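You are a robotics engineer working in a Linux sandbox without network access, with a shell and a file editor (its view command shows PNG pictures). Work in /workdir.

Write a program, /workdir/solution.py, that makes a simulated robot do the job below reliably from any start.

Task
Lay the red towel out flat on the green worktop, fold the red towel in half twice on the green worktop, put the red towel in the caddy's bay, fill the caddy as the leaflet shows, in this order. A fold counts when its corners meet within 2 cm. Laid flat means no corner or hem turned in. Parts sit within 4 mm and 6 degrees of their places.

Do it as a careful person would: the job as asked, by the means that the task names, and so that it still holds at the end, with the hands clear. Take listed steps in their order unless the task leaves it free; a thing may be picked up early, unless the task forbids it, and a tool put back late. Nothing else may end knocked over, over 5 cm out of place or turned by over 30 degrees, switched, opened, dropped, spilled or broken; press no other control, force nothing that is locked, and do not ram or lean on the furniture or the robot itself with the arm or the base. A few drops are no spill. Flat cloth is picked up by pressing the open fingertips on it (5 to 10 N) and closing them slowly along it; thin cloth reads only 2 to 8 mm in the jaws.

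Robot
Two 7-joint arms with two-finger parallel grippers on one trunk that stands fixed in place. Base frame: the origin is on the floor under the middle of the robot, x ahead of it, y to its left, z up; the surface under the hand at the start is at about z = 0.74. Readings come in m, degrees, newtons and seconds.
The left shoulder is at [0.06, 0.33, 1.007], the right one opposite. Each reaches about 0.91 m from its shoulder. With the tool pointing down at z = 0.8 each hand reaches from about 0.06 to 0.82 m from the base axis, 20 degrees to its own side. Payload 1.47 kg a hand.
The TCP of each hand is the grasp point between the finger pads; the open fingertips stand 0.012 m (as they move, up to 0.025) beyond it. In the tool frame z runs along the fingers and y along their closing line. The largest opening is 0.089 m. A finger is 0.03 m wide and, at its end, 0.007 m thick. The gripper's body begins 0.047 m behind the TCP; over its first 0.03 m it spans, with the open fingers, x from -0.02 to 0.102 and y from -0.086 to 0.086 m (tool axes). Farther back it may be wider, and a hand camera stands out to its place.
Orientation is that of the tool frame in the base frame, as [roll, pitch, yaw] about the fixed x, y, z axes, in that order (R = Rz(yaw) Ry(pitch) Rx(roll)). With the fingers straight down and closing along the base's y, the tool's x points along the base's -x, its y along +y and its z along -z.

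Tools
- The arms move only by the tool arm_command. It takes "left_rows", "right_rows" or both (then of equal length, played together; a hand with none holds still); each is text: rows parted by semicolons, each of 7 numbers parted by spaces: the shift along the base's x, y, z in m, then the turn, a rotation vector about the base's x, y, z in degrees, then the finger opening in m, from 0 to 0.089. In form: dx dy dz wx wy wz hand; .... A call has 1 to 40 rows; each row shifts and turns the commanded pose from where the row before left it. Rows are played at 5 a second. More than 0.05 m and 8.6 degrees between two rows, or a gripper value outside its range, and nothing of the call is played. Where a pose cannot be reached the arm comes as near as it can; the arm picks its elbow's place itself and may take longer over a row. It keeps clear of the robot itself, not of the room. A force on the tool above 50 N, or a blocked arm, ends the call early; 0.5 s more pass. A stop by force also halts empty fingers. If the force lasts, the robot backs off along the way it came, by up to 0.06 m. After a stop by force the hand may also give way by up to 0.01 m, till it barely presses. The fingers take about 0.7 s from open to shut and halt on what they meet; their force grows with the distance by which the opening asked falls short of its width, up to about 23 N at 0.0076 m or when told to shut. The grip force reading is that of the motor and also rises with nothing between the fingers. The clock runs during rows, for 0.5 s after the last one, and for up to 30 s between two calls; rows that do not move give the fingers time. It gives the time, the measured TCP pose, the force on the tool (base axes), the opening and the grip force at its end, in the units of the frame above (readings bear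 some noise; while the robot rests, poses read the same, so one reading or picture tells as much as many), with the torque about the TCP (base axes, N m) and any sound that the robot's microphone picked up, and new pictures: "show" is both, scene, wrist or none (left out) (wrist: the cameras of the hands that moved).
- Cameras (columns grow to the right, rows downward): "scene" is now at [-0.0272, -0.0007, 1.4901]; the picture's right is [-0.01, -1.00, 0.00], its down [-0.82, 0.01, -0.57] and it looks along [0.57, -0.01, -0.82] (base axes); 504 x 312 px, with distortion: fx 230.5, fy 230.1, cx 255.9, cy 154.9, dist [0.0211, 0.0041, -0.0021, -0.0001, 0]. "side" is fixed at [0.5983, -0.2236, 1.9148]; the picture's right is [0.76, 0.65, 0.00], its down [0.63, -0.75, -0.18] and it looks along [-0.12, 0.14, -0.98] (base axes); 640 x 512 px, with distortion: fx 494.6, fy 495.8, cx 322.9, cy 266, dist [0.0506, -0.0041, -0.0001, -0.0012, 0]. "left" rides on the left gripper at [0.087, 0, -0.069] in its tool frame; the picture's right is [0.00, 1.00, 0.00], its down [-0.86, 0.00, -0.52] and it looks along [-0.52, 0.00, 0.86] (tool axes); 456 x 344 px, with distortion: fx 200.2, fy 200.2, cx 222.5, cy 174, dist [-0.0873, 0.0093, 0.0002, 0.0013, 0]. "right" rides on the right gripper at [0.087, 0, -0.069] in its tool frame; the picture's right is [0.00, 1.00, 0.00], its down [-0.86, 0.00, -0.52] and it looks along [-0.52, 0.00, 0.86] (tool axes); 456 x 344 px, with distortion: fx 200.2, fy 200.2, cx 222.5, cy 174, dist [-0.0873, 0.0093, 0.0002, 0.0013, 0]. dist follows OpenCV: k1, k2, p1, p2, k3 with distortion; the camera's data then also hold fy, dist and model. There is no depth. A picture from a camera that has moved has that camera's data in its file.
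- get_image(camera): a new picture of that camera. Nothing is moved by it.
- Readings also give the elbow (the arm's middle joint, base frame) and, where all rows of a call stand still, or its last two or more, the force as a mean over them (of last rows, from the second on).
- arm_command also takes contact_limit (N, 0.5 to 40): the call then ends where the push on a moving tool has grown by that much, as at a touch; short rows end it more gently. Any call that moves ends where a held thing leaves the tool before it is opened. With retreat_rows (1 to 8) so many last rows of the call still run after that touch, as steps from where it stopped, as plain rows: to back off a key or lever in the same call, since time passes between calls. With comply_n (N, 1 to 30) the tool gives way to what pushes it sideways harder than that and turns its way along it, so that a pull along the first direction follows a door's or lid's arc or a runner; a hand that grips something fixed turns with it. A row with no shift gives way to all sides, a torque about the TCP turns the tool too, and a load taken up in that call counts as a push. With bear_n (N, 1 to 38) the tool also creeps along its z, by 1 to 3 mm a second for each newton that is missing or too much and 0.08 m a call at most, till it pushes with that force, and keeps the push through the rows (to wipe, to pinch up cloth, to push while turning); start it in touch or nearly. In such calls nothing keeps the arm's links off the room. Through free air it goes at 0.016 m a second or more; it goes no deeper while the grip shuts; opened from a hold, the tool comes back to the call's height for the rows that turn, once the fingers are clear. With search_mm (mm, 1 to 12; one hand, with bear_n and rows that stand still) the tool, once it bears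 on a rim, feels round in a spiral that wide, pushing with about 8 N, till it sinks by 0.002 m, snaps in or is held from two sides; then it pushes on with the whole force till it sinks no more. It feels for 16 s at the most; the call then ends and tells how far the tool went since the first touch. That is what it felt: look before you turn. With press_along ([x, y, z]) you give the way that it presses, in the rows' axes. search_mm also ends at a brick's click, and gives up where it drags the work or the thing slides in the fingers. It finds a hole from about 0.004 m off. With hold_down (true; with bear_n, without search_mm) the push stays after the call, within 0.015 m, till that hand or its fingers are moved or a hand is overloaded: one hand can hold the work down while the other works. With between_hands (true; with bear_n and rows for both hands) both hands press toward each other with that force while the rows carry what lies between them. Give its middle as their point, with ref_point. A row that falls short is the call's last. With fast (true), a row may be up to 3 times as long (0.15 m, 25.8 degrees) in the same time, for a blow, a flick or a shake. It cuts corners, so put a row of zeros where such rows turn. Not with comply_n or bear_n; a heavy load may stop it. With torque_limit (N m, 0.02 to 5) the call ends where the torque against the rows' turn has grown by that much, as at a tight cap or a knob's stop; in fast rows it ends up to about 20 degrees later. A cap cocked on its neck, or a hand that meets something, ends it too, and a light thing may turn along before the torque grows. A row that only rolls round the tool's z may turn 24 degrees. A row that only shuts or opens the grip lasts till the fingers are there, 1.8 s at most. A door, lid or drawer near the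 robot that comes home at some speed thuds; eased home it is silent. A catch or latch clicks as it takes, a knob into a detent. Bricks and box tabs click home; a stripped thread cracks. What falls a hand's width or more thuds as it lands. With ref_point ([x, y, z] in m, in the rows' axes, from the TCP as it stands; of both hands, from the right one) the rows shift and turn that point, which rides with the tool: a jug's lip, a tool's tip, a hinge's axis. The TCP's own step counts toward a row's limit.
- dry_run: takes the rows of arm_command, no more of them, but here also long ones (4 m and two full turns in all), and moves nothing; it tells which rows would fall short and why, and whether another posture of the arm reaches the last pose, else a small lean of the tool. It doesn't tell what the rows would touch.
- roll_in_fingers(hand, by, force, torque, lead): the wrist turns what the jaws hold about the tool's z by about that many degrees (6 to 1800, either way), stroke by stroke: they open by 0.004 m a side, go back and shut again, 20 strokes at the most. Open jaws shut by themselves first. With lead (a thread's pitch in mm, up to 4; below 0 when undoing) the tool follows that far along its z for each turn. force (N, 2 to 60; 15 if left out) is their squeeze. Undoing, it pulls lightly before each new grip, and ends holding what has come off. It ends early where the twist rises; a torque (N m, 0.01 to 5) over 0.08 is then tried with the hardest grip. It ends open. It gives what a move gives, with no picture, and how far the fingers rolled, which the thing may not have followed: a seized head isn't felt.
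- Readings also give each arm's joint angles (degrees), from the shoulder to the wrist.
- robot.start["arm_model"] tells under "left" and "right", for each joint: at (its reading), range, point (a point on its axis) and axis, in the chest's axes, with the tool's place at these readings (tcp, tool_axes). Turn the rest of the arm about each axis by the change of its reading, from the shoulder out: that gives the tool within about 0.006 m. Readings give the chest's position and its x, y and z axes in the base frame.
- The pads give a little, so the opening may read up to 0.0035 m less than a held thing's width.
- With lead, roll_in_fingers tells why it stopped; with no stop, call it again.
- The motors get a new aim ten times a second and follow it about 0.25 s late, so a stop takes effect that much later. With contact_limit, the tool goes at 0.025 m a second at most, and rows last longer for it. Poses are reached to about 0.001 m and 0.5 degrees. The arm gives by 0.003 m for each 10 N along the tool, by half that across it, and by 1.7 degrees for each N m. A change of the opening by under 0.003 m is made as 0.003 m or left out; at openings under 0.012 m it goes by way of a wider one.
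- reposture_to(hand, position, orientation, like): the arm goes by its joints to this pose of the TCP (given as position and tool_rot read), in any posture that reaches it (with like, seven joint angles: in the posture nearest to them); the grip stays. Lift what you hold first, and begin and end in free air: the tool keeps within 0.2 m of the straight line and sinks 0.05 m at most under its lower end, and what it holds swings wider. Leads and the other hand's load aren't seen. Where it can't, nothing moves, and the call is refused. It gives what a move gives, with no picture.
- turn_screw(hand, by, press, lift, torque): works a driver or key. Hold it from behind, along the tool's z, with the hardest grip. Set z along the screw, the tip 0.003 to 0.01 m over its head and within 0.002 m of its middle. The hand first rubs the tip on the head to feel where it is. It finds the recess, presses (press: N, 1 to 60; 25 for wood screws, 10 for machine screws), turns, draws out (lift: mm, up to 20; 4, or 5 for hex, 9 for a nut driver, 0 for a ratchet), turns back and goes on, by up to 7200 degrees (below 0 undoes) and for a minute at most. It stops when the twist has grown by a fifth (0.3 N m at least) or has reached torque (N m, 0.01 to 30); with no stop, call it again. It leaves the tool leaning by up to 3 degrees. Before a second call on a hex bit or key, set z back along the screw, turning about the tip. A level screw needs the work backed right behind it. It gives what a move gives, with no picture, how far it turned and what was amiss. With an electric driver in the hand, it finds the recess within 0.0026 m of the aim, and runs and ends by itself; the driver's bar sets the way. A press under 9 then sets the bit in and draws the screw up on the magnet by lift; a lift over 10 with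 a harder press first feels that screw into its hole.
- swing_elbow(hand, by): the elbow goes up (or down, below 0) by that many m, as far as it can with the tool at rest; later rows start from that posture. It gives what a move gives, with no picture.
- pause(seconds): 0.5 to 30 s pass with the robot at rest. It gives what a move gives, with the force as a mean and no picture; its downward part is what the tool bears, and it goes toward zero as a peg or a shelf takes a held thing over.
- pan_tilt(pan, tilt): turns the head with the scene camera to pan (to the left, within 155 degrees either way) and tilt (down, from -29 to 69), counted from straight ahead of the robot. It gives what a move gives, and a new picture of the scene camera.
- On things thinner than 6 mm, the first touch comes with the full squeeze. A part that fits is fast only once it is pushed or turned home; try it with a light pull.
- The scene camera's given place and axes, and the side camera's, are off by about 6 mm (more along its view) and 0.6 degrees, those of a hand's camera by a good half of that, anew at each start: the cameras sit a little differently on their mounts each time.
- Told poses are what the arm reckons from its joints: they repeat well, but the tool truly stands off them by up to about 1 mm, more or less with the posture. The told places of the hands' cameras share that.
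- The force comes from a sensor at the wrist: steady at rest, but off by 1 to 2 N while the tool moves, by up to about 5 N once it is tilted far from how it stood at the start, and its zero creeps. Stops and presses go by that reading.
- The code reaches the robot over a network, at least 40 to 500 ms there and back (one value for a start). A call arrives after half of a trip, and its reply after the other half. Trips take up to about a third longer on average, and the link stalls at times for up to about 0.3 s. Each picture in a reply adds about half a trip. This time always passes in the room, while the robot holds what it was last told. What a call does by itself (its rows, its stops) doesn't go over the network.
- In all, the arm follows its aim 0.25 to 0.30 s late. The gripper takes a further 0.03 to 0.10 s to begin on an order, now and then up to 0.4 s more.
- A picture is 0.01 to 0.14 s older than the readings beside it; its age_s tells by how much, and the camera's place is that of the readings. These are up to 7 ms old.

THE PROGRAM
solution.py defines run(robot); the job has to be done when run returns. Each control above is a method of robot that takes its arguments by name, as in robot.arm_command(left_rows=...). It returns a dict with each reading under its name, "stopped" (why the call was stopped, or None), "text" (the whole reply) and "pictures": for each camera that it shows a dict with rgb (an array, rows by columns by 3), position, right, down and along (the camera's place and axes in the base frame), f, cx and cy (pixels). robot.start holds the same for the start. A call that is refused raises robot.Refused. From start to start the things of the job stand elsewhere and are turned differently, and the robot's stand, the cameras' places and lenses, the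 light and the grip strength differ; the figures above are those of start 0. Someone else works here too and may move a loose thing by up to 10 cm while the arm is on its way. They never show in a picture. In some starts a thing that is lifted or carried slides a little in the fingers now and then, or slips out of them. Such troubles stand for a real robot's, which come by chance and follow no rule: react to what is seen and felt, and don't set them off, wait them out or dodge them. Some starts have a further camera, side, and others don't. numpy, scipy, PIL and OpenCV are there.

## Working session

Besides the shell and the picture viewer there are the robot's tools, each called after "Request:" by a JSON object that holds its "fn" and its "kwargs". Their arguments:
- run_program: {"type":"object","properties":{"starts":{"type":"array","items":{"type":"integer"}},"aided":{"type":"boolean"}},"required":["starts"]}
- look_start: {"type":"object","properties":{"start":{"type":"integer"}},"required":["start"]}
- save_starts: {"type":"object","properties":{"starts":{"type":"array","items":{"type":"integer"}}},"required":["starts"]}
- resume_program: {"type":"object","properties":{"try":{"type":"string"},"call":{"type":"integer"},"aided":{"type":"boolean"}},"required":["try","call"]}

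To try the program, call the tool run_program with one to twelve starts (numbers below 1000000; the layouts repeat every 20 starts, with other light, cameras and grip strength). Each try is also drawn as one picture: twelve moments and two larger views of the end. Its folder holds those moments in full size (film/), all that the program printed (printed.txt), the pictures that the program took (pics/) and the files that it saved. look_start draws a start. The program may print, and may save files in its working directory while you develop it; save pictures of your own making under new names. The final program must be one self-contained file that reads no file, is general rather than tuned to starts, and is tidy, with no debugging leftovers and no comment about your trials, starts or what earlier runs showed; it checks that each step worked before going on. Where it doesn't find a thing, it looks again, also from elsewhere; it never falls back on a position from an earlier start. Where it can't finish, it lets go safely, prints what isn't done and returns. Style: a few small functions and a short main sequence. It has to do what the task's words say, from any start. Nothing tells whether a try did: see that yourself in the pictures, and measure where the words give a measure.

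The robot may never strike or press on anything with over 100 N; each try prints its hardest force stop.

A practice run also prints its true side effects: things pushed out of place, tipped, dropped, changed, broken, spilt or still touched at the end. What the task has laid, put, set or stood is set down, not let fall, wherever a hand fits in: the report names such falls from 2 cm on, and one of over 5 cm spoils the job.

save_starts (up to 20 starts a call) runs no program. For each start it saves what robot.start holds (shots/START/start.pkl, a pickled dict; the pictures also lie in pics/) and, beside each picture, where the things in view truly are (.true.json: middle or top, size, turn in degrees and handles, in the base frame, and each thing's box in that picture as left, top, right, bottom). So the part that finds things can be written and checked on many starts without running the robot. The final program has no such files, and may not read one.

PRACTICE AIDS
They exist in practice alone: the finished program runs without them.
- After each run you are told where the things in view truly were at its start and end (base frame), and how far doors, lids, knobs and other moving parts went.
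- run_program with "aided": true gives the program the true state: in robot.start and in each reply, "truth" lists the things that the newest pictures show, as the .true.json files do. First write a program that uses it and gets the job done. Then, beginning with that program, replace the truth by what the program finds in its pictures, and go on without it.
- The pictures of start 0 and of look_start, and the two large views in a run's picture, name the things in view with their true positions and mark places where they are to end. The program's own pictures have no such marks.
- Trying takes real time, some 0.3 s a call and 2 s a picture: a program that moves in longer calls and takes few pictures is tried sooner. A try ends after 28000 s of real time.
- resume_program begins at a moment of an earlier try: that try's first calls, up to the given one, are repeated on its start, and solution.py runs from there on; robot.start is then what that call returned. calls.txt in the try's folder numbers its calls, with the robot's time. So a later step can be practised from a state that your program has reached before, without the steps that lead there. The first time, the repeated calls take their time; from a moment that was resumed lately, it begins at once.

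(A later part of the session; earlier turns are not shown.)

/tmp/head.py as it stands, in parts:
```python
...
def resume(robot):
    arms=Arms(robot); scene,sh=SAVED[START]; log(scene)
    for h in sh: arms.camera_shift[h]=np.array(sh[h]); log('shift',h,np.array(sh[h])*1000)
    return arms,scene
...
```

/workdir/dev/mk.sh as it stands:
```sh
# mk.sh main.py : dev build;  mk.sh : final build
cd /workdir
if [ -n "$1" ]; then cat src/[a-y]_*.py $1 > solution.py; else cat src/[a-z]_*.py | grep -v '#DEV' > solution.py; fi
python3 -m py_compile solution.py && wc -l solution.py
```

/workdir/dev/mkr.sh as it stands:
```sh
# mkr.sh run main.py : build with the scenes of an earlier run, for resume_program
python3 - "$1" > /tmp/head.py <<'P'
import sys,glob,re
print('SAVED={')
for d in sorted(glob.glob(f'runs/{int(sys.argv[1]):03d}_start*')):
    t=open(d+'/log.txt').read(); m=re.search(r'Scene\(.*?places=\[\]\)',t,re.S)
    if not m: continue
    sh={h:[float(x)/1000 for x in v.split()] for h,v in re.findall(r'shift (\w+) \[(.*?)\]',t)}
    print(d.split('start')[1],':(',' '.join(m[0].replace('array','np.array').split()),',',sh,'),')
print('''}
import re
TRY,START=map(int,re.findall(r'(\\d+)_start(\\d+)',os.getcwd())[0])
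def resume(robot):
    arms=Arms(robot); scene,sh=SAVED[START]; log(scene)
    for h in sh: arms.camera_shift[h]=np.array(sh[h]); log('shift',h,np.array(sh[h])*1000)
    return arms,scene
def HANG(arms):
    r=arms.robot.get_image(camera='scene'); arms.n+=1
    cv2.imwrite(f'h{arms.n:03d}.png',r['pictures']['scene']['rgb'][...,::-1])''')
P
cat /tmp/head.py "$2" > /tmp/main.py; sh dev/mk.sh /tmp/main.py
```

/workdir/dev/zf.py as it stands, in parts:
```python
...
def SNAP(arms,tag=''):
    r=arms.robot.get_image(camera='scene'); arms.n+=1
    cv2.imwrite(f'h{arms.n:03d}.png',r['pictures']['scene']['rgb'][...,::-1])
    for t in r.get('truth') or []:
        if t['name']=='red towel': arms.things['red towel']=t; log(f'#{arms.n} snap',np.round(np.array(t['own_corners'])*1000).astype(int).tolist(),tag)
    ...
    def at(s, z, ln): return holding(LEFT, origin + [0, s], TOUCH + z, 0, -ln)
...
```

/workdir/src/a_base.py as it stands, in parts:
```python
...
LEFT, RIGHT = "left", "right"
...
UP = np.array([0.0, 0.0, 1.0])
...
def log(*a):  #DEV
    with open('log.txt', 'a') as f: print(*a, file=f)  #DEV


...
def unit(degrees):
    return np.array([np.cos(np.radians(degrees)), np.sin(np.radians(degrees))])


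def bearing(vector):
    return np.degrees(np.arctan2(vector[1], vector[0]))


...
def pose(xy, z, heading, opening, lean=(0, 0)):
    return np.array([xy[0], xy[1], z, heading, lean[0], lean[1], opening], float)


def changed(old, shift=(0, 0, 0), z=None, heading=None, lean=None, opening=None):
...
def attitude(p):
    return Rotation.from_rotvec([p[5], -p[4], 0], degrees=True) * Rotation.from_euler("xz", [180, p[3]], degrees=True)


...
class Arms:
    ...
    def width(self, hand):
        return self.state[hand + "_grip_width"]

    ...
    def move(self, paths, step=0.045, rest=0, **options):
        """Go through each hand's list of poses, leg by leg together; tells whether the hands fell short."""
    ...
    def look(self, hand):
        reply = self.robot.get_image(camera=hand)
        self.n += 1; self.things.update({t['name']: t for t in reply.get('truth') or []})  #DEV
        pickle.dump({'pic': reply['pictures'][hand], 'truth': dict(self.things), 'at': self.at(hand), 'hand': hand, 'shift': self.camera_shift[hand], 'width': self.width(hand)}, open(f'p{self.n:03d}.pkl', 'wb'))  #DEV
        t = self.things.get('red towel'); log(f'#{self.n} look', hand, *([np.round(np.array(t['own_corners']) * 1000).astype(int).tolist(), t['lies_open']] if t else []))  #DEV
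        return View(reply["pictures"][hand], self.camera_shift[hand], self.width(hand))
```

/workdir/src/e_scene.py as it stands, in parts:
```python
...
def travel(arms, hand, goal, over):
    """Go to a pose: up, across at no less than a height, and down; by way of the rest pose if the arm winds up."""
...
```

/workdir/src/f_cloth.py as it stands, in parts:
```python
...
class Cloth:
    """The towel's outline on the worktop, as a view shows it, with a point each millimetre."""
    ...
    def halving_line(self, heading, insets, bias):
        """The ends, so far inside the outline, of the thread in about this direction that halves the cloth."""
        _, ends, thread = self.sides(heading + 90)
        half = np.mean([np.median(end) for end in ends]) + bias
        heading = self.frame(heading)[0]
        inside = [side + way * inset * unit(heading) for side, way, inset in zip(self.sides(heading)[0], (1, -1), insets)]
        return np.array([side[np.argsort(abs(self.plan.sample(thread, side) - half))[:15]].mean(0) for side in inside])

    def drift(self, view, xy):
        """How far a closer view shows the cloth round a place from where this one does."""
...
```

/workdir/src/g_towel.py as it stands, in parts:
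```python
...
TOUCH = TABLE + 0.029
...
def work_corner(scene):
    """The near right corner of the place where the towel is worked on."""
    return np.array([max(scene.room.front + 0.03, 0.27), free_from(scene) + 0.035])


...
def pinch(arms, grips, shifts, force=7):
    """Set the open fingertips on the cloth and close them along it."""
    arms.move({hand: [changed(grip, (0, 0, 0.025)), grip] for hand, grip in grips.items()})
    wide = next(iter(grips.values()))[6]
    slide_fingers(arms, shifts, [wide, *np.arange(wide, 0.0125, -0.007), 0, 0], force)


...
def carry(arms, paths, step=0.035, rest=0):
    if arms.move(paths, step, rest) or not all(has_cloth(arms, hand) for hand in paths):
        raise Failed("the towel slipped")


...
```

```bash
cd /workdir; cat src/e_scene.py src/f_cloth.py
```

```text
# ---------------------------------------------------------------- keeping clear, looking about

def shell(low, high):
    """Points on the faces of a box, about 2 cm apart."""
    axes = [np.linspace(a, b, int((b - a) / 0.02) + 2) for a, b in zip(low, high)]
    points = np.stack(np.meshgrid(*axes), -1).reshape(-1, 3)
    return points[(np.isclose(points, low) | np.isclose(points, high)).any(1)]


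HAND_BODY = np.vstack([shell((-0.02, -0.086, -0.077), (0.102, 0.086, -0.047)),
                       shell((-0.05, -0.06, -0.15), (0.115, 0.06, -0.077))])


def hand_points(p, load=None):
    half = max(p[6] / 2, load.radius if load else 0)
    finger = np.array([[x, half + y, z] for x in (-0.015, 0.015) for y, z in ((0.008, 0.015), (0.012, -0.015), (0.03, -0.045))])
    points = [HAND_BODY, finger, finger * [1, -1, 1]]
    if load:
        points.append(surface([(0, load.radius), (0.04, load.radius)], Place(load.grip * UP, -UP)))
    return attitude(p).apply(np.vstack(points)) + p[:3]


def clearance(scene, p, load=None, but=None):
    """The gap between the hand with its load and the walls, leaflet, caddy and condiments other than one."""
    room, points = scene.room, hand_points(p, load)
    x, y, z = points.T
    leaflet = [0.94 * (room.leaflet_foot - x) + 0.34 * (z - TABLE), y - room.leaflet_left, room.right + 0.1 - y, z - TABLE - 0.27]
    caddy = [*(abs(turned(points[:, :2] - scene.caddy[:2], -scene.caddy[2])) - CADDY_HALF).T, z - RIM]
    gaps = [y - room.right, room.left - y, room.leaflet_foot + 0.2 - x, np.max(leaflet, axis=0), np.max(caddy, axis=0)]
    for item, place in scene.places:
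        if item is not but:
            up = np.clip((points - place.foot) @ place.axis, 0, item.height - item.radius)
            gaps.append(length(points - place.foot - np.outer(up, place.axis)) - item.radius)
    return np.min(gaps)


def wrist_allows(hand, p):
    return abs(p[3] - azimuth(hand, p)) < 168


def viewpoint(hand, xy, height, heading=0.0):
    """The pose whose camera sees this place from above, at this height over the worktop."""
    way = unit(heading)
    for lean in (20, 12, 4, -4, -12):
        back = 0.087 - 0.0015 * lean + height * np.tan(np.radians(lean - 15))
        p = pose(xy - way * back, TABLE + height - 0.095, heading, OPEN, way * lean)
        if wrist_out(hand, p) > 0.15:
            break
    return in_reach(hand, p)


def go_to_rest(arms, hands):
    arms.move({hand: [in_reach(hand, changed(arms.at(hand), z=1.1)), changed(REST[hand], z=1.15, heading=arms.at(hand)[3], lean=(0, 0))]
               for hand in hands})
    for hand in hands:
        arms.unwind(hand, REST[hand])


def travel(arms, hand, goal, over):
    """Go to a pose: up, across at no less than a height, and down; by way of the rest pose if the arm winds up."""
    def falls_short():
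        start = arms.at(hand)
        return arms.move({hand: [in_reach(hand, changed(p, z=max(start[2], goal[2], over))) for p in (start, goal)] + [goal]})

    if falls_short() or arms.twisted(hand):
        log('RECOVER', hand)  #DEV
        go_to_rest(arms, [hand])
        if falls_short():
            raise Failed(f"the {hand} hand did not get to its place")


def look_from(arms, hand, xy, height, heading=0.0, over=0.95):
    travel(arms, hand, viewpoint(hand, np.asarray(xy, float), height, heading), over)
    return arms.look(hand)


Scene = namedtuple("Scene", "room caddy places")
REST = {LEFT: pose((0.33, 0.3), 1.27, 0, OPEN, (20, 0)), RIGHT: pose((0.33, -0.33), 1.27, 0, OPEN, (20, 0))}


def park(arms, hand):
    travel(arms, hand, in_reach(hand, pose((0.38, 1.1 * SHOULDER[hand][1]), 1.12, 0, OPEN)), 0.95)


def get_ready(arms):
    """Bring both hands to rest above the worktop, cameras forward, and survey it."""
    go_to_rest(arms, REST)
    views = {hand: arms.look(hand) for hand in REST}
    room = find_room(views.values())
    return Scene(room, locate_caddy(arms, room, [views[RIGHT]]), [])


def locate_caddy(arms, room, views=(), empty=range(4)):
    spots = [(room.front + x, room.right + y) for x, y in ((0.17, 0.45), (0.22, 0.35), (0.2, 0.55))]
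    for view in chain(views, (look_from(arms, RIGHT, spot, 0.42) for spot in spots)):
        caddy = find_caddy(view, room, empty)
        if caddy is not None:
            return caddy
    raise Failed("the caddy was not found")


def calibrate(arms, scene, hand):
    """Find where the hand's camera sits, from its fingertips against the bare worktop."""
    for x, y in ((0.2, 0.0), (0.26, 0.05), (0.23, -0.03)):
        spot = (scene.room.front + x, free_from(scene) + 0.1 + y)
        travel(arms, hand, in_reach(hand, pose(spot, 0.86, 0, OPEN)), 1.05)
        shift, contrast = camera_shift(arms.look(hand), arms.width(hand))
        log('shift', hand, shift * 1000, contrast)  #DEV
        if contrast > 0.3 and length(shift) < 0.015:
            arms.camera_shift[hand] = shift
            break
    park(arms, hand)


def free_from(scene):
    """The y from which the worktop, to the left of the caddy and the leaflet, is free for the towel."""
    return max(on_caddy(scene.caddy, box(*CADDY_HALF))[:, 1].max() + 0.04, scene.room.leaflet_left + 0.08)


# ---------------------------------------------------------------- seeing the towel

TOWEL_LENGTH, TOWEL_WIDTH, STRIPE_PITCH = 0.45, 0.30, 0.05
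Tip = namedtuple("Tip", "xy inward angle blunt bent askew")


class Cloth:
    """The towel's outline on the worktop, as a view shows it, with a point each millimetre."""

    def __init__(self, view, scene):
        room = scene.room
        self.plan = plan = Plan(view, (room.front - 0.06, free_from(scene) - 0.2), (room.front + 0.57, room.left), TABLE + 0.002)
        off_caddy = (abs(turned(plan.xy - scene.caddy[:2], -scene.caddy[2])) > CADDY_HALF + 0.012).any(-1)
        off_leaflet = (plan.xy[..., 0] < room.leaflet_foot - 0.015) | (plan.xy[..., 1] > room.leaflet_left + 0.03)
        cover = np.exp(plan.light - worktop_nearby(plan, plan.light)) * (plan.red + 1.5 * plan.blue)
        red = ((cover > 0.37) | (plan.red > 0.6)) & ndimage.binary_dilation(plan.red > 0.6, iterations=13)
        red &= off_caddy & off_leaflet & (plan.xy[..., 0] > room.front + 0.004)
        patches = blobs(ndimage.binary_opening(ndimage.binary_closing(red, iterations=2), iterations=2), 1500)
        if not patches:
            raise Failed("the towel was not found")
        self.mask = ndimage.binary_fill_holes(patches[0])
        self.middle, self.area = plan.xy[self.mask].mean(0), self.mask.sum() * plan.step ** 2
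        cells = max(cv2.findContours(np.uint8(self.mask), cv2.RETR_EXTERNAL, cv2.CHAIN_APPROX_NONE)[0], key=len)[:, 0, ::-1]
        self.edge = evenly(ndimage.gaussian_filter1d(plan.low + cells * plan.step, 1.5, axis=0, mode="wrap"))
        self.visible = plan.sample(ndimage.binary_erosion(plan.seen, iterations=5) * 1.0, self.edge) > 0.5

    def tips(self):
        """The pointed places of the outline."""
        before, after = (np.roll(self.edge, k, axis=0) - self.edge for k in (25, -25))
        opening = (bearing(before.T) - bearing(after.T)) % 360
        sharpest = (opening == ndimage.minimum_filter1d(opening, 45, mode="wrap")) & (opening < 140)
        in_view = ndimage.minimum_filter1d(self.visible, 51, mode="wrap")
        return [self.tip_at(index) for index in np.flatnonzero(sharpest & in_view)]

    def tip_at(self, index):
        sides = [self.edge.take(index + way * np.arange(8, 45), axis=0, mode="wrap") for way in (-1, 1)]
        middles = [side.mean(0) for side in sides]
        ways = [np.linalg.svd(side - m)[2][0] for side, m in zip(sides, middles)]
        ways = [way * np.sign(way @ (m - self.edge[index])) for way, m in zip(ways, middles)]
        bent = max(np.std((side - m) @ turned(way, 90)) for side, m, way in zip(sides, middles, ways))
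        meeting = middles[0] + ways[0] * np.linalg.lstsq(np.array([ways[0], -ways[1]]).T, middles[1] - middles[0], rcond=None)[0][0]
        near = self.edge.take(index + np.arange(-20, 21), axis=0, mode="wrap")
        angle = (bearing(ways[0]) - bearing(ways[1])) % 360
        inward = bearing(ways[1]) + angle / 2
        xy = near[(near @ unit(inward)).argmin()]
        return Tip(xy, inward, angle, length(near - meeting).min(), bent, self.askew(xy + 0.04 * unit(inward), inward + 45))

    def askew(self, xy, heading):
        """How little the stripes round a place run along and across a heading, from 0 to 2."""
        near = ndimage.binary_erosion(self.mask & self.plan.seen, iterations=4) & (length(self.plan.xy - xy) < 0.045)
        along, across = np.gradient(self.plan.red)
        slope = (along + 1j * across)[near] * np.exp(-1j * np.radians(heading))
        return 1 - np.sum(abs(slope) ** 2 * np.cos(4 * np.angle(slope))) / (np.sum(abs(slope) ** 2) + 1e-9)

    def frame(self, heading):
        """The bearing, near this one, of a side of the rectangle round the outline, and the outline along and across it."""
        heading += wrap(cv2.minAreaRect(np.float32(self.edge * 1000))[2] - heading, 90)
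        return heading, turned(self.edge - self.middle, -heading)

    def lengthwise(self):
        """The bearing, from 0 to 180, of the outline's longer sides."""
        heading, local = self.frame(0)
        return (heading + 90 * np.ptp(local, axis=0).argmax()) % 180

    def thread(self, heading):
        """A map of the distance along the weave in about this direction, read from the stripes that cross it."""
        plain = (self.plan.xy - self.middle) @ unit(heading)
        inner = ndimage.binary_erosion(self.mask, iterations=3) & self.plan.seen
        wave = np.where(inner, self.plan.red - self.plan.red[inner].mean(), 0) * np.exp(-2j * np.pi * plain / STRIPE_PITCH)
        wave = ndimage.gaussian_filter(wave, 22)
        return plain + np.angle(wave / wave[inner].mean()) * STRIPE_PITCH / (2 * np.pi)

    def sides(self, heading):
        """For the outline's two sides that face against and along a heading: their points and their places on the weave."""
        heading, local = self.frame(heading)
        low, high = local.min(0), local.max(0)
        between = (local[:, 1] > low[1] + 0.035) & (local[:, 1] < high[1] - 0.035)
        sides = [self.edge[between & (way * local[:, 0] > 0)] for way in (-1, 1)]
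        thread = self.thread(heading)
        return sides, [self.plan.sample(thread, side) for side in sides], thread

    def is_flat(self):
        """Whether the outline follows a rectangle of the weave all round, and that has the towel's full size."""
        if not self.visible.all() or self.area < 0.9 * TOWEL_LENGTH * TOWEL_WIDTH:
            return False
        (_, xs, across), (_, ys, along) = self.sides(0), self.sides(90)
        low = np.array([np.percentile(places[0], 25) for places in (xs, ys)])
        high = np.array([np.percentile(places[1], 75) for places in (xs, ys)])
        full = outline((low + high) / 2 + box(*(high - low) / 2), 100)
        shown = np.stack([self.plan.sample(thread, self.edge) for thread in (across, along)], -1)
        log('flat', round(length(full[:, None] - shown).min(1).max() * 1000, 1), high - low)  #DEV
        return length(full[:, None] - shown).min(1).max() < 0.0075 and (np.sort(high - low) > [TOWEL_WIDTH - 0.017, TOWEL_LENGTH - 0.017]).all()

    def halving_line(self, heading, insets, bias):
        """The ends, so far inside the outline, of the thread in about this direction that halves the cloth."""
        _, ends, thread = self.sides(heading + 90)
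        half = np.mean([np.median(end) for end in ends]) + bias
        heading = self.frame(heading)[0]
        inside = [side + way * inset * unit(heading) for side, way, inset in zip(self.sides(heading)[0], (1, -1), insets)]
        return np.array([side[np.argsort(abs(self.plan.sample(thread, side) - half))[:15]].mean(0) for side in inside])

    def drift(self, view, xy):
        """How far a closer view shows the cloth round a place from where this one does."""
        close = Plan(view, xy - 0.08, xy + 0.08, self.plan.z, 0.002)

        def likeness(shift):
            both = np.array([close.red, self.plan.sample(self.plan.red, close.xy - shift)]).reshape(2, -1)
            return np.corrcoef(both[:, np.isfinite(both).all(0)])[0, 1]

        shift = climb(likeness, np.zeros(2), 0.003)
        log('drift', shift * 1000, round(likeness(shift), 2))  #DEV
        if not likeness(shift) > 0.7:
            raise Failed("the towel has been moved")
        return shift


def evenly(loop):
    """A closed line with its points a millimetre apart."""
    loop = np.vstack([loop, loop[:1]])
    along = np.append(0, np.cumsum(length(np.diff(loop, axis=0))))
    return np.stack([np.interp(np.arange(0, along[-1], 0.001), along, values) for values in loop.T], -1)
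```

```bash
cd /workdir; cat src/b_view.py src/c_room.py
```

```text
# ---------------------------------------------------------------- pictures

MOUNT = np.array([0.0868, 0.0, -0.07])
CAMERA_AXES = np.array([[0, 1, 0], [-0.856, 0, -0.517], [-0.517, 0, 0.856]])


class View:
    """A hand camera's picture, with colours told against the worktop's green."""

    def __init__(self, picture, shift, opening):
        self.picture = picture
        self.tool_axes = CAMERA_AXES.T @ np.array([picture["right"], picture["down"], picture["along"]])
        self.eye = picture["position"] + shift @ self.tool_axes
        rgb = cv2.GaussianBlur(picture["rgb"].astype(np.float32), (0, 0), 0.7) + 3
        tones = np.log(np.dstack([rgb[..., 0] / rgb[..., 1], rgb[..., 2] / rgb[..., 1], rgb.mean(-1)]))
        green = (abs(tones[..., 0] + tones[..., 1] + 0.38) < 0.13) & (abs(tones[..., 1] + 0.26) < 0.18) & (tones[..., 2] > 3.5)
        worktop = np.median(tones[green], axis=0) if green.sum() > 500 else np.array([-0.1, -0.26, 4.8], np.float32)
        self.tones = tones - worktop
        self.clear = np.ones(green.shape, np.uint8)
        self.clear[199:] = 0
        if opening > 0.085:
            self.clear[:300, 165:280] = 1

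    def pixels(self, points):
        p = self.picture
        rays = np.asarray(points, float) - self.eye
        depth = np.maximum(rays @ p["along"], 1e-6)
        x, y = rays @ p["right"] / depth, rays @ p["down"] / depth
        k1, k2, p1, p2, k3 = p["dist"]
        r2 = np.minimum(x * x + y * y, 4)
        radial = 1 + r2 * (k1 + r2 * (k2 + r2 * k3))
        columns = p["f"] * (x * radial + 2 * p1 * x * y + p2 * (r2 + 2 * x * x)) + p["cx"]
        rows = p["fy"] * (y * radial + p1 * (r2 + 2 * y * y) + 2 * p2 * x * y) + p["cy"]
        return np.array([rows, columns])



class Plan:
    """A view redrawn as a map of a level plane; what the camera does not see is NaN."""

    def __init__(self, view, low, high, z=TABLE, step=0.001):
        self.low, self.z, self.step, self.eye = np.array(low), z, step, view.eye
        self.xy = grid(low, high, step)
        rows, columns = view.pixels(np.dstack([self.xy, np.full(self.xy.shape[:2], z)])).astype(np.float32)
        tones = cv2.remap(view.tones, columns, rows, cv2.INTER_LINEAR)
        self.seen = cv2.remap(view.clear, columns, rows, cv2.INTER_NEAREST) > 0
        tones[~self.seen] = np.nan
        self.red, self.blue, self.light = np.moveaxis(tones, -1, 0)

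    def cells(self, xy):
        return (np.asarray(xy) - self.low) / self.step

    def sample(self, layer, xy):
        return ndimage.map_coordinates(layer, np.moveaxis(self.cells(xy), -1, 0), order=1, cval=np.nan, output=float)

    def shadow(self, points):
        """Where points in space are seen on the plane."""
        return self.eye[:2] + (points[:, :2] - self.eye[:2]) * (self.eye[2] - self.z) / (self.eye[2] - points[:, 2:])


def grid(low, high, step):
    return np.stack(np.meshgrid(np.arange(low[0], high[0], step), np.arange(low[1], high[1], step), indexing="ij"), -1)


def circle(radius, count=24):
    return radius * unit(np.linspace(0, 360, count, endpoint=False)).T


def box(half_x, half_y):
    return np.array([[1, 1], [-1, 1], [-1, -1], [1, -1], [1, 1]]) * [half_x, half_y]


def ramp(values, zero, one):
    return np.clip((values - zero) / (one - zero), 0, 1)


def blobs(mask, least):
    """The connected parts of a mask that have at least so many cells, the largest first."""
    labels, _ = ndimage.label(mask)
    sizes = np.bincount(labels.ravel())[1:]
    return [labels == index + 1 for index in np.argsort(-sizes) if sizes[index] >= least]


def outline(corners, count):
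    return np.concatenate([np.linspace(a, b, count + 2)[1:-1] for a, b in zip(corners, corners[1:])])


def climb(score, start, steps):
    """The parameters near the start that give the highest score."""
    simplex = np.vstack([np.zeros(len(start)), np.eye(len(start))])
    found = optimize.minimize(lambda v: -score(start + v * steps), simplex[0], method="Nelder-Mead",
                              options={"initial_simplex": simplex, "xatol": 0.02, "fatol": 1e-3})
    return start + found.x * steps


def finger_edges(opening, margin):
    """Points round the silhouette of both open fingertips, in the tool frame."""
    front, back, tip = 0.016 + margin, 0.0132 + margin, 0.0097 + margin
    inner, outer = opening / 2 - margin, opening / 2 + 0.0075 + margin
    edge = outline(np.array([[front, outer, -0.004], [front, outer, tip], [front, inner, tip],
                             [-back, inner, tip], [-back, inner, -0.008]]), 8)
    return np.vstack([edge, edge * [1, -1, 1]])


def camera_shift(view, opening):
    """How far the camera sits from its told place, from where it sees the fingertips, and how clearly it does."""
    def contrast(shift, margin):
        inside, outside = (view.pixels(view.eye + (finger_edges(opening, m) - MOUNT - shift) @ view.tool_axes)
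                           for m in (-margin, margin))
        return np.mean(ndimage.map_coordinates(shade, outside, order=1) - ndimage.map_coordinates(shade, inside, order=1))

    shade = np.exp(view.tones[..., 2])
    shift = np.zeros(3)
    for margin in (0.005, 0.002, 0.0007):
        shift = climb(lambda s: contrast(s, margin), shift, margin)
    return shift, contrast(shift, 0.002)


# ---------------------------------------------------------------- worktop and caddy

Room = namedtuple("Room", "front right left leaflet_foot leaflet_left")
RIM, HOLE_FLOOR = TABLE + 0.034, TABLE + 0.006
CADDY_HALF = np.array([0.137, 0.142])
RACK_EDGE = 0.062
BAY = np.array([-0.034, 0.0])
HOLES = np.array([[0.0992, 0.1037], [0.0992, 0.0327], [0.0992, -0.0374], [0.0992, -0.1037]])
HOLE_RADII = (0.0242, 0.0242, 0.0195, 0.0195)


def find_room(views):
    """The worktop's front and ends and the leaflet's foot, from the green in views of both halves."""
    plans = [Plan(view, (0.1, -0.95), (1.0, 0.95), step=0.004) for view in views]
    green = np.any([ndimage.gaussian_filter(np.nan_to_num(abs(p.red) + abs(p.blue), nan=1), 1) < 0.14 for p in plans], axis=0)
    green = np.any(blobs(ndimage.binary_opening(green, iterations=2), 400) or [green], axis=0)
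    x, y = plans[0].xy[:, 0, 0], plans[0].xy[0, :, 1]
    across = green.sum(0) > 25
    if across.sum() < 150:
        raise Failed("the worktop was not found")
    right, left = y[across][[0, -1]]
    front = np.percentile(x[green.argmax(0)][across], 10)
    foot = np.percentile(x[-1 - green[::-1].argmax(0)][across & (abs(y - right - 0.26) < 0.07)], 85)
    beside_leaflet = green[abs(x - foot - 0.025) < 0.015].any(0) & (y > right + 0.35)
    return Room(front, right, left, foot, y[beside_leaflet.argmax()])


def on_caddy(caddy, points):
    """Base-frame places of points given in the frame of the caddy, which is [x, y, yaw]."""
    return caddy[:2] + turned(points, caddy[2])


def caddy_template(yaw, step):
    """Weights that are positive on the caddy's rack and rim, negative in its holes and round it."""
    cells = turned(grid((-0.22, -0.22), (0.22 + step / 2,) * 2, step), -yaw)
    outside = (abs(cells) - CADDY_HALF).max(-1)
    holes = np.any([length(cells - hole) < radius for hole, radius in zip(HOLES, HOLE_RADII)], axis=0)
    wood = (outside < 0) & ((outside > -0.007) | (cells[..., 0] > RACK_EDGE))
    weights = np.where(holes, -2.0, wood * 1.0) - 0.7 * ((outside > 0.003) & (outside < 0.02))
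    return np.float32(weights / weights.clip(0).sum())


def step_up(plan, layer, low, high, usual):
    """How much a layer rises from some points to others; one strong rise counts as 1."""
    return np.nansum(np.tanh((plan.sample(layer, high) - plan.sample(layer, low)) / usual))


def hole_contrast(plan, xy, index, margin):
    return step_up(plan, plan.light, xy + circle(HOLE_RADII[index] - margin), xy + circle(HOLE_RADII[index] + margin), 0.6)


def caddy_contrast(plan, caddy, margin, empty):
    """How well the caddy's outer edge and its empty holes lie on edges in the plan."""
    outside, inside = (on_caddy(caddy, outline(box(*CADDY_HALF + m), 16)) for m in (margin, -margin))
    holes = on_caddy(caddy, HOLES)
    return 0.5 * step_up(plan, plan.red, outside, inside, 0.3) + sum(hole_contrast(plan, holes[i], i, margin) for i in empty)


def find_caddy(view, room, empty=range(4)):
    """The caddy's place, or None."""
    coarse = Plan(view, (room.front - 0.15, room.right), (room.front + 0.5, room.right + 1.0), RIM, 0.004)
    wood = (abs(coarse.red - 0.39) < 0.14) & (abs(coarse.blue + 0.12) < 0.15) & (coarse.light > -0.5)
    wood = np.float32(wood & (coarse.xy[..., 0] > room.front - 0.03))
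    matches = np.array([cv2.matchTemplate(wood, caddy_template(yaw, 0.004), cv2.TM_CCORR) for yaw in range(0, 360, 4)])
    turn, *cell = np.unravel_index(matches.argmax(), matches.shape)
    log('caddy match', matches.max())  #DEV
    if matches.max() < 0.3:
        return None
    caddy = np.array([*(coarse.low + 0.22 + np.array(cell) * 0.004), 4.0 * turn])
    fine = Plan(view, caddy[:2] - 0.22, caddy[:2] + 0.22, RIM)
    for margin in (0.004, 0.0015):
        caddy = climb(lambda c: caddy_contrast(fine, c, margin, empty), caddy, np.array([1, 1, 300]) * margin)
    return caddy
```

```bash
cd /workdir; for s in 50 73 55; do echo == $s; grep -n -B3 -A2 doubled runs/037_start$s/log.txt | cut -c1-220; grep -m1 -A2 Scene runs/037_start$s/log.txt | cut -c1-300; done; sed -n 74,82p runs/037_start50/calls.txt | cut -c1-150; ls runs/037_start50 runs/037_start50/pics | head -70 | tr '\n' ' '; cat dev/mm.py
```

```text
== 50
94-#77 t=187.4 (4.6) R [ 0.38  -0.363  1.12 ] [0 0 0] F[0.1, 0.3, -0.1] w0.0889 j[ 24 -32 -20 119 -11  92   6] 
95-#78 t=191.6 (4.2) L [0.361 0.233 1.045] [ 0 20  0] F[1.0, -0.3, -1.6] w0.0889 j[  8 -50  11 149   3  61  15] 
96-#79 look left [[491, 457, 742], [489, 456, 741], [485, 18, 741], [492, 20, 742]] 0.51
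97:doubled 0.046
98-#80 t=194.8 (3.2) L [0.43  0.24  0.831] [0 0 0] F[0.6, -0.3, 0.1] w0.0587 j[  5  -3   9 146   0  37  14] 
99-#81 t=195.7 (0.9) L [0.429 0.24  0.83 ] [1 0 0] F[0.1, -0.3, -0.2] w0.0587 j[  4  -4   9 147   1  37  14] 
Scene(room=Room(front=np.float64(0.3240000000000002), right=np.float64(-0.7899999999999998), left=np.float64(0.5980000000000014), leaflet_foot=np.float64(0.7760000000000006), leaflet_left=np.float64(-0.1019999999999992)), caddy=array([  0.497,  -0.327, 266.028]), places=[])
#6 t=17.8 (5.3) L [0.523 0.078 0.859] [0 0 0] F[-0.1, 0.0, -0.9] w0.0889 j[ 12  19  18 112  -7  50  33] 
#7 look left [[490, 348, 741], [478, 200, 742], [646, 228, 741], [682, 420, 741]] 0.33
== 73
110-#91 t=228.5 (4.4) R [ 0.38  -0.363  1.119] [0 0 0] F[0.0, 0.0, 0.1] w0.0887 j[ 28 -33 -23 119 -12  92   8] 
111-#92 t=232.8 (4.3) L [0.413 0.191 1.046] [ 0 20  0] F[0.8, -0.3, 0.3] w0.0887 j[ 10 -35  13 141   0  55  22] 
112-#93 look left [[545, 415, 742], [542, 415, 741], [539, -23, 743], [545, -22, 745]] 0.51
113:doubled 0.046
114-#94 t=236.2 (3.4) L [0.48  0.198 0.829] [0 0 0] F[0.1, -0.1, 0.2] w0.0593 j[  8   7  10 134  -2  40  18] 
115-#95 t=237.0 (0.8) L [0.481 0.197 0.83 ] [0 0 0] F[0.2, -0.1, 0.3] w0.0593 j[  8   7  10 134  -2  40  19] 
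Scene(room=Room(front=np.float64(0.3760000000000002), right=np.float64(-0.7299999999999998), left=np.float64(0.6420000000000015), leaflet_foot=np.float64(0.7440000000000005), leaflet_left=np.float64(-0.18199999999999927)), caddy=array([  0.569,  -0.259, 262.717]), places=[])
#6 t=18.2 (5.5) L [0.576 0.035 0.86 ] [0 0 0] F[-0.1, -0.7, 0.1] w0.0887 j[ 16  31  17  94 -11  56  36] 
#7 look left [[572, 376, 741], [568, 236, 741], [712, 213, 741], [807, 415, 741]] 0.35
== 55
94-#75 t=198.2 (4.5) R [ 0.381 -0.363  1.12 ] [0 0 0] F[-0.8, -0.1, -0.5] w0.0888 j[ 29 -33 -24 118 -12  92   8] 
95-#76 t=202.5 (4.3) L [0.409 0.133 1.045] [ 0 20  0] F[0.1, 0.0, -0.2] w0.0888 j[ 25 -28   8 136  -8  55  36] 
96-#77 look left [[539, 357, 747], [534, 356, 741], [533, -83, 741], [539, -78, 749]] 0.5
97:doubled 0.058
98-#78 t=206.2 (3.7) L [0.483 0.141 0.83 ] [1 0 0] F[0.1, -0.5, -0.2] w0.0592 j[ 22  11   2 128  -1  41  25] 
99-#79 t=207.2 (1.0) L [0.483 0.14  0.831] [1 0 0] F[0.0, -0.4, -0.4] w0.0592 j[ 22  10   2 129  -1  41  26] 
Scene(room=Room(front=np.float64(0.3720000000000002), right=np.float64(-0.7939999999999998), left=np.float64(0.5940000000000014), leaflet_foot=np.float64(0.7360000000000005), leaflet_left=np.float64(-0.2019999999999993)), caddy=array([  0.543,  -0.305, 269.197]), places=[])
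#6 t=20.3 (6.6) L [ 0.572 -0.021  0.861] [0 0 0] F[-0.2, -0.2, -0.4] w0.0888 j[ 19  37  20  86 -14  60  42] 
#7 look left [[624, 391, 741], [568, 255, 742], [686, 185, 741], [804, 343, 741]] 0.31
74 179.4 s arm_command
75 180.9 s arm_command
76 182.8 s arm_command
77 187.4 s arm_command
78 191.6 s arm_command
79 191.8 s get_image
80 194.8 s arm_command
81 195.7 s arm_command
82 195.8 s get_image
runs/037_start50: calls.txt film film.png h073.png h087.png h089.png h091.png h093.png h095.png h097.png log.txt p004.pkl p005.pkl p007.pkl p010.pkl p014.pkl p020.pkl p026.pkl p028.pkl p034.pkl p036.pkl p042.pkl p049.pkl p055.pkl p061.pkl p066.pkl p067.pkl p070.pkl p071.pkl p079.pkl p082.pkl p085.pkl p101.pkl pics printed.txt solution.py  runs/037_start50/pics: 000_left.json 000_left.png 000_right.json 000_right.png 000_scene.json 000_scene.png 000_side.json 000_side.png 005_left.json 005_left.png 006_right.json 006_right.png 009_left.json 009_left.png 013_right.json 013_right.png 018_left.json 018_left.png 027_left.json 027_left.png 035_left.json 035_left.png 037_left.json 037_left.png 046_left.json 046_left.png 048_left.json 048_left.png 056_left.json 056_left.png 066_left.json # mm.py run start cols calls : hand pictures (pNNN) and scene snaps (hNNN) in one sheet
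import sys,os,pickle,cv2,numpy as np
ims=[]; cols=int(sys.argv[1])
for spec in sys.argv[2:]:
    run,ss,cs=spec.split(':')
    for s in ss.split(','):
      for c in cs.split(','):
        d=f'runs/{int(run):03d}_start{s}/'; c=int(c)
        if os.path.exists(d+f'p{c:03d}.pkl'): im=pickle.load(open(d+f'p{c:03d}.pkl','rb'))['pic']['rgb'][30:300,60:400,::-1].copy()
        elif os.path.exists(d+f'h{c:03d}.png'): im=cv2.resize(cv2.imread(d+f'h{c:03d}.png')[50:265,120:390],(340,270),interpolation=cv2.INTER_CUBIC)
        else: im=np.zeros((270,340,3),np.uint8)
        cv2.putText(im,f'{s}:{c}',(3,14),0,0.5,(0,255,255),1); ims.append(im)
while len(ims)%cols: ims.append(ims[0]*0)
cv2.imwrite('view/a.png',np.vstack([np.hstack(ims[i:i+cols]) for i in range(0,len(ims),cols)]))
```

```bash
cd /workdir; python3 - <<'P'
import pickle,glob,numpy as np
np.set_printoptions(precision=3,suppress=True,linewidth=200)
d=pickle.load(open(sorted(glob.glob('shots/*/start.pkl'))[0],'rb'))
print(d.keys())
for h in ('left','right'):
    m=d['arm_model'][h]
    print(h, type(m))
    if isinstance(m,dict):
        for k,v in m.items(): print(' ',k,v)
    else: print(m)
P
ls dev | tr '\n' ' '
```

```text
dict_keys(['stopped', 'text', 'time_s', 'left_position', 'left_tool_rot', 'left_force', 'left_moment', 'left_grip_width', 'left_finger_force', 'left_joint angles', 'left_elbow', 'right_position', 'right_tool_rot', 'right_force', 'right_moment', 'right_grip_width', 'right_finger_force', 'right_joint angles', 'right_elbow', 'chest position', 'chest axes', 'head pan, tilt', 'pictures', 'arm_model'])
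left <class 'dict'>
  at [28.89, -1.98, 3.4, 108.78, 0.13, 73.15, -147.73]
  range [[-175.0, 175.0], [-116.0, 118.0], [-175.0, 175.0], [-3.0, 181.0], [-175.0, 175.0], [-95.0, 178.0], [-175.0, 175.0]]
  point [[0.06, 0.33, 0.0], [0.06, 0.33, 0.0], [0.0511, 0.3349, 0.2928], [0.0955, 0.3069, 0.2946], [0.3916, 0.1198, 0.2699], [0.3916, 0.1198, 0.2699], [0.456, 0.0792, 0.1729]]
  axis [[0.0, 0.0, -1.0], [0.4831, 0.8756, 0.0], [0.0303, -0.0167, -0.9994], [0.5341, 0.8454, 0.0021], [-0.8097, 0.5108, 0.289], [0.5335, 0.8458, -0.0002], [-0.0007, 0.0006, 1.0]]
  slides [False, False, False, False, False, False, False]
  tcp [0.4561, 0.0791, 0.0231]
  tool_axes [[-1.0, -0.0004, -0.0007], [-0.0004, 1.0, -0.0006], [0.0007, -0.0006, -1.0]]
right <class 'dict'>
  at [69.88, -36.31, -56.16, 127.14, -30.32, 77.09, -152.96]
  range [[-175.0, 175.0], [-116.0, 118.0], [-175.0, 175.0], [-3.0, 181.0], [-175.0, 175.0], [-95.0, 178.0], [-175.0, 175.0]]
  point [[0.06, -0.33, 0.0], [0.06, -0.33, 0.0], [0.0003, -0.4929, 0.2361], [0.0494, -0.4858, 0.2534], [0.3777, -0.3618, 0.242], [0.3777, -0.3618, 0.242], [0.4454, -0.3272, 0.145]]
  axis [[0.0, 0.0, 1.0], [-0.939, 0.3439, 0.0], [-0.2036, -0.556, 0.8059], [-0.2927, 0.8201, 0.4918], [0.8677, 0.4438, -0.2237], [-0.4554, 0.8903, -0.0002], [-0.0002, -0.0003, -1.0]]
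  slides [False, False, False, False, False, False, False]
  tcp [0.4453, -0.3272, -0.0048]
  tool_axes [[-1.0, -0.0009, 0.0002], [-0.0009, 1.0, -0.0003], [-0.0002, -0.0003, -1.0]]
crop.py e1.py e10.py e11.py e12.py e13.py e14.py e15.py e16.py e2.py e3.py e4.py e5.py e6.py e7.py e8.py e9.py g_towel_022.py g_towel_025.py g_towel_029.py g_towel_031.py hv.py lay.py lg.sh lib0.py lib1.py load.py m2.py m3.py mk.sh mkr.sh mm.py mont.py pm.py pv.py r1.py r2.py sh19.pkl t1.py t10.py t11.py t12.py t13.py t14.py t15.py t16.py t17.py t18.py t19.py t2.py t20.py t21.py t22.py t23.py t24.py t25.py t26.py t3.py t4.py t5.py t6.py t7.py t8.py t9.py v1.py v2.py v3.py v4.py v5.py x1.py x10.py x11.py x2.py x3.py x4.py x5.py x6.py x7.py x8.py x9.py zc.py zf.py zf_rim.py zoom.py 
```

```bash
cd /workdir; cat > dev/zh.py <<'P'
def pinch_end(arms, strip, tab=0.035, wide=0.088):
    ends = strip.halving_line(90, (tab + wide / 2, 0.02), 0)
    heading = bearing(ends[1] - ends[0])
    grip = pose(ends[0], TOUCH + 0.005, heading - 90, wide)
    travel(arms, LEFT, changed(grip, z=0.83), 0.86)
    grip = changed(grip, strip.drift(arms.look(LEFT), grip[:2]))
    pinch(arms, {LEFT: grip}, {LEFT: -wide / 2 * unit(heading)}, 10)
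    log('pinched', arms.width(LEFT))
    arms.look(LEFT)
def aimed(tip, lean, opening):
    p = pose(tip[:2], tip[2], 0, opening, (0, lean))
    return changed(p, -0.025 * attitude(p).apply(UP))
def hand_over(arms, scene, gap=0.013, wide=0.06, ll=-90, lr=90, drop=0.005):
    spot = np.array([*(work_corner(scene) + [0.09, 0.1]), 1.05])
    carry(arms, {LEFT: [changed(arms.at(LEFT), z=0.86), aimed(spot, ll, 0)]}, 0.03)
    take = aimed(spot - [0, gap, drop], lr, wide)
    back = attitude(take).apply(UP)
    travel(arms, RIGHT, changed(take, -0.09 * back), 1.05)
    arms.look(RIGHT); SNAP(arms, 'offer')
    arms.move({RIGHT: [take]}, 0.02)
    arms.look(RIGHT); SNAP(arms, 'around')
    arms.move({RIGHT: [changed(take, opening=0)]}, rest=2)
    arms.look(RIGHT); arms.look(LEFT)
    here = arms.at(LEFT)
    arms.move({LEFT: [changed(here, opening=0.03)]}, rest=2)
    arms.look(RIGHT)
    arms.move({LEFT: [changed(here, -0.1 * attitude(here).apply(UP), opening=0.03)]}, 0.02)
    arms.look(RIGHT); arms.look(LEFT); SNAP(arms, 'handed')
P
cat > dev/m2.py <<'P'
def run(robot):
    arms,scene=resume(robot)
    try:
        strip=Cloth(arms.look(LEFT),scene)
        pinch_end(arms,strip)
        hand_over(arms,scene)
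    except Failed as e: print(e); log('FAILED',e)
P
cat dev/zf.py dev/zh.py dev/m2.py > dev/r2.py; sh dev/mkr.sh 37 dev/r2.py
```

```text
1268 solution.py
```

Request:
{"fn": "resume_program", "kwargs": {"try": "037_start50", "call": 79, "aided": true}}

```text
start 50: the program ran to its end; ended at 217 s after 22 calls; force stops 0; side effects: cd towel is still touched; picture: runs/038_start50/film.png
truly, at the start (base frame, m): red towel middle [0.553, 0.315, 0.758], its own corners [[0.49, 0.348, 0.741], [0.478, 0.2, 0.742], [0.646, 0.228, 0.741], [0.682, 0.42, 0.741]], 33% lying open; green worktop top [0.61, -0.1, 0.74], turned 90.0 degrees; caddy's bay top [0.501, -0.291, 0.746], turned -94.0 degrees; barbecue caddy middle [0.498, -0.325, 0.757], turned -94.0 degrees; ketchup bottle middle [0.406, -0.661, 0.818], turned 102.0 degrees; mustard bottle middle [0.494, -0.585, 0.818], turned -156.0 degrees; salt pot middle [0.634, -0.576, 0.781], turned -107.0 degrees; pepper pot middle [0.655, -0.66, 0.781], turned -117.0 degrees; leaflet middle [0.768, -0.32, 0.873], turned -92.0 degrees
truly, at the end (base frame, m): red towel middle [0.434, 0.2, 0.86], its own corners [[0.511, 0.219, 0.741], [0.507, 0.222, 0.741], [0.405, 0.204, 0.819], [0.479, 0.206, 0.964]], 13% lying open; green worktop top [0.61, -0.1, 0.74], turned 90.0 degrees; caddy's bay top [0.501, -0.291, 0.746], turned -94.0 degrees; barbecue caddy middle [0.498, -0.325, 0.757], turned -94.0 degrees; ketchup bottle middle [0.406, -0.661, 0.818], turned 102.0 degrees; mustard bottle middle [0.494, -0.585, 0.818], turned -156.0 degrees; salt pot middle [0.634, -0.576, 0.781], turned -107.0 degrees; pepper pot middle [0.655, -0.66, 0.781], turned -117.0 degrees
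```

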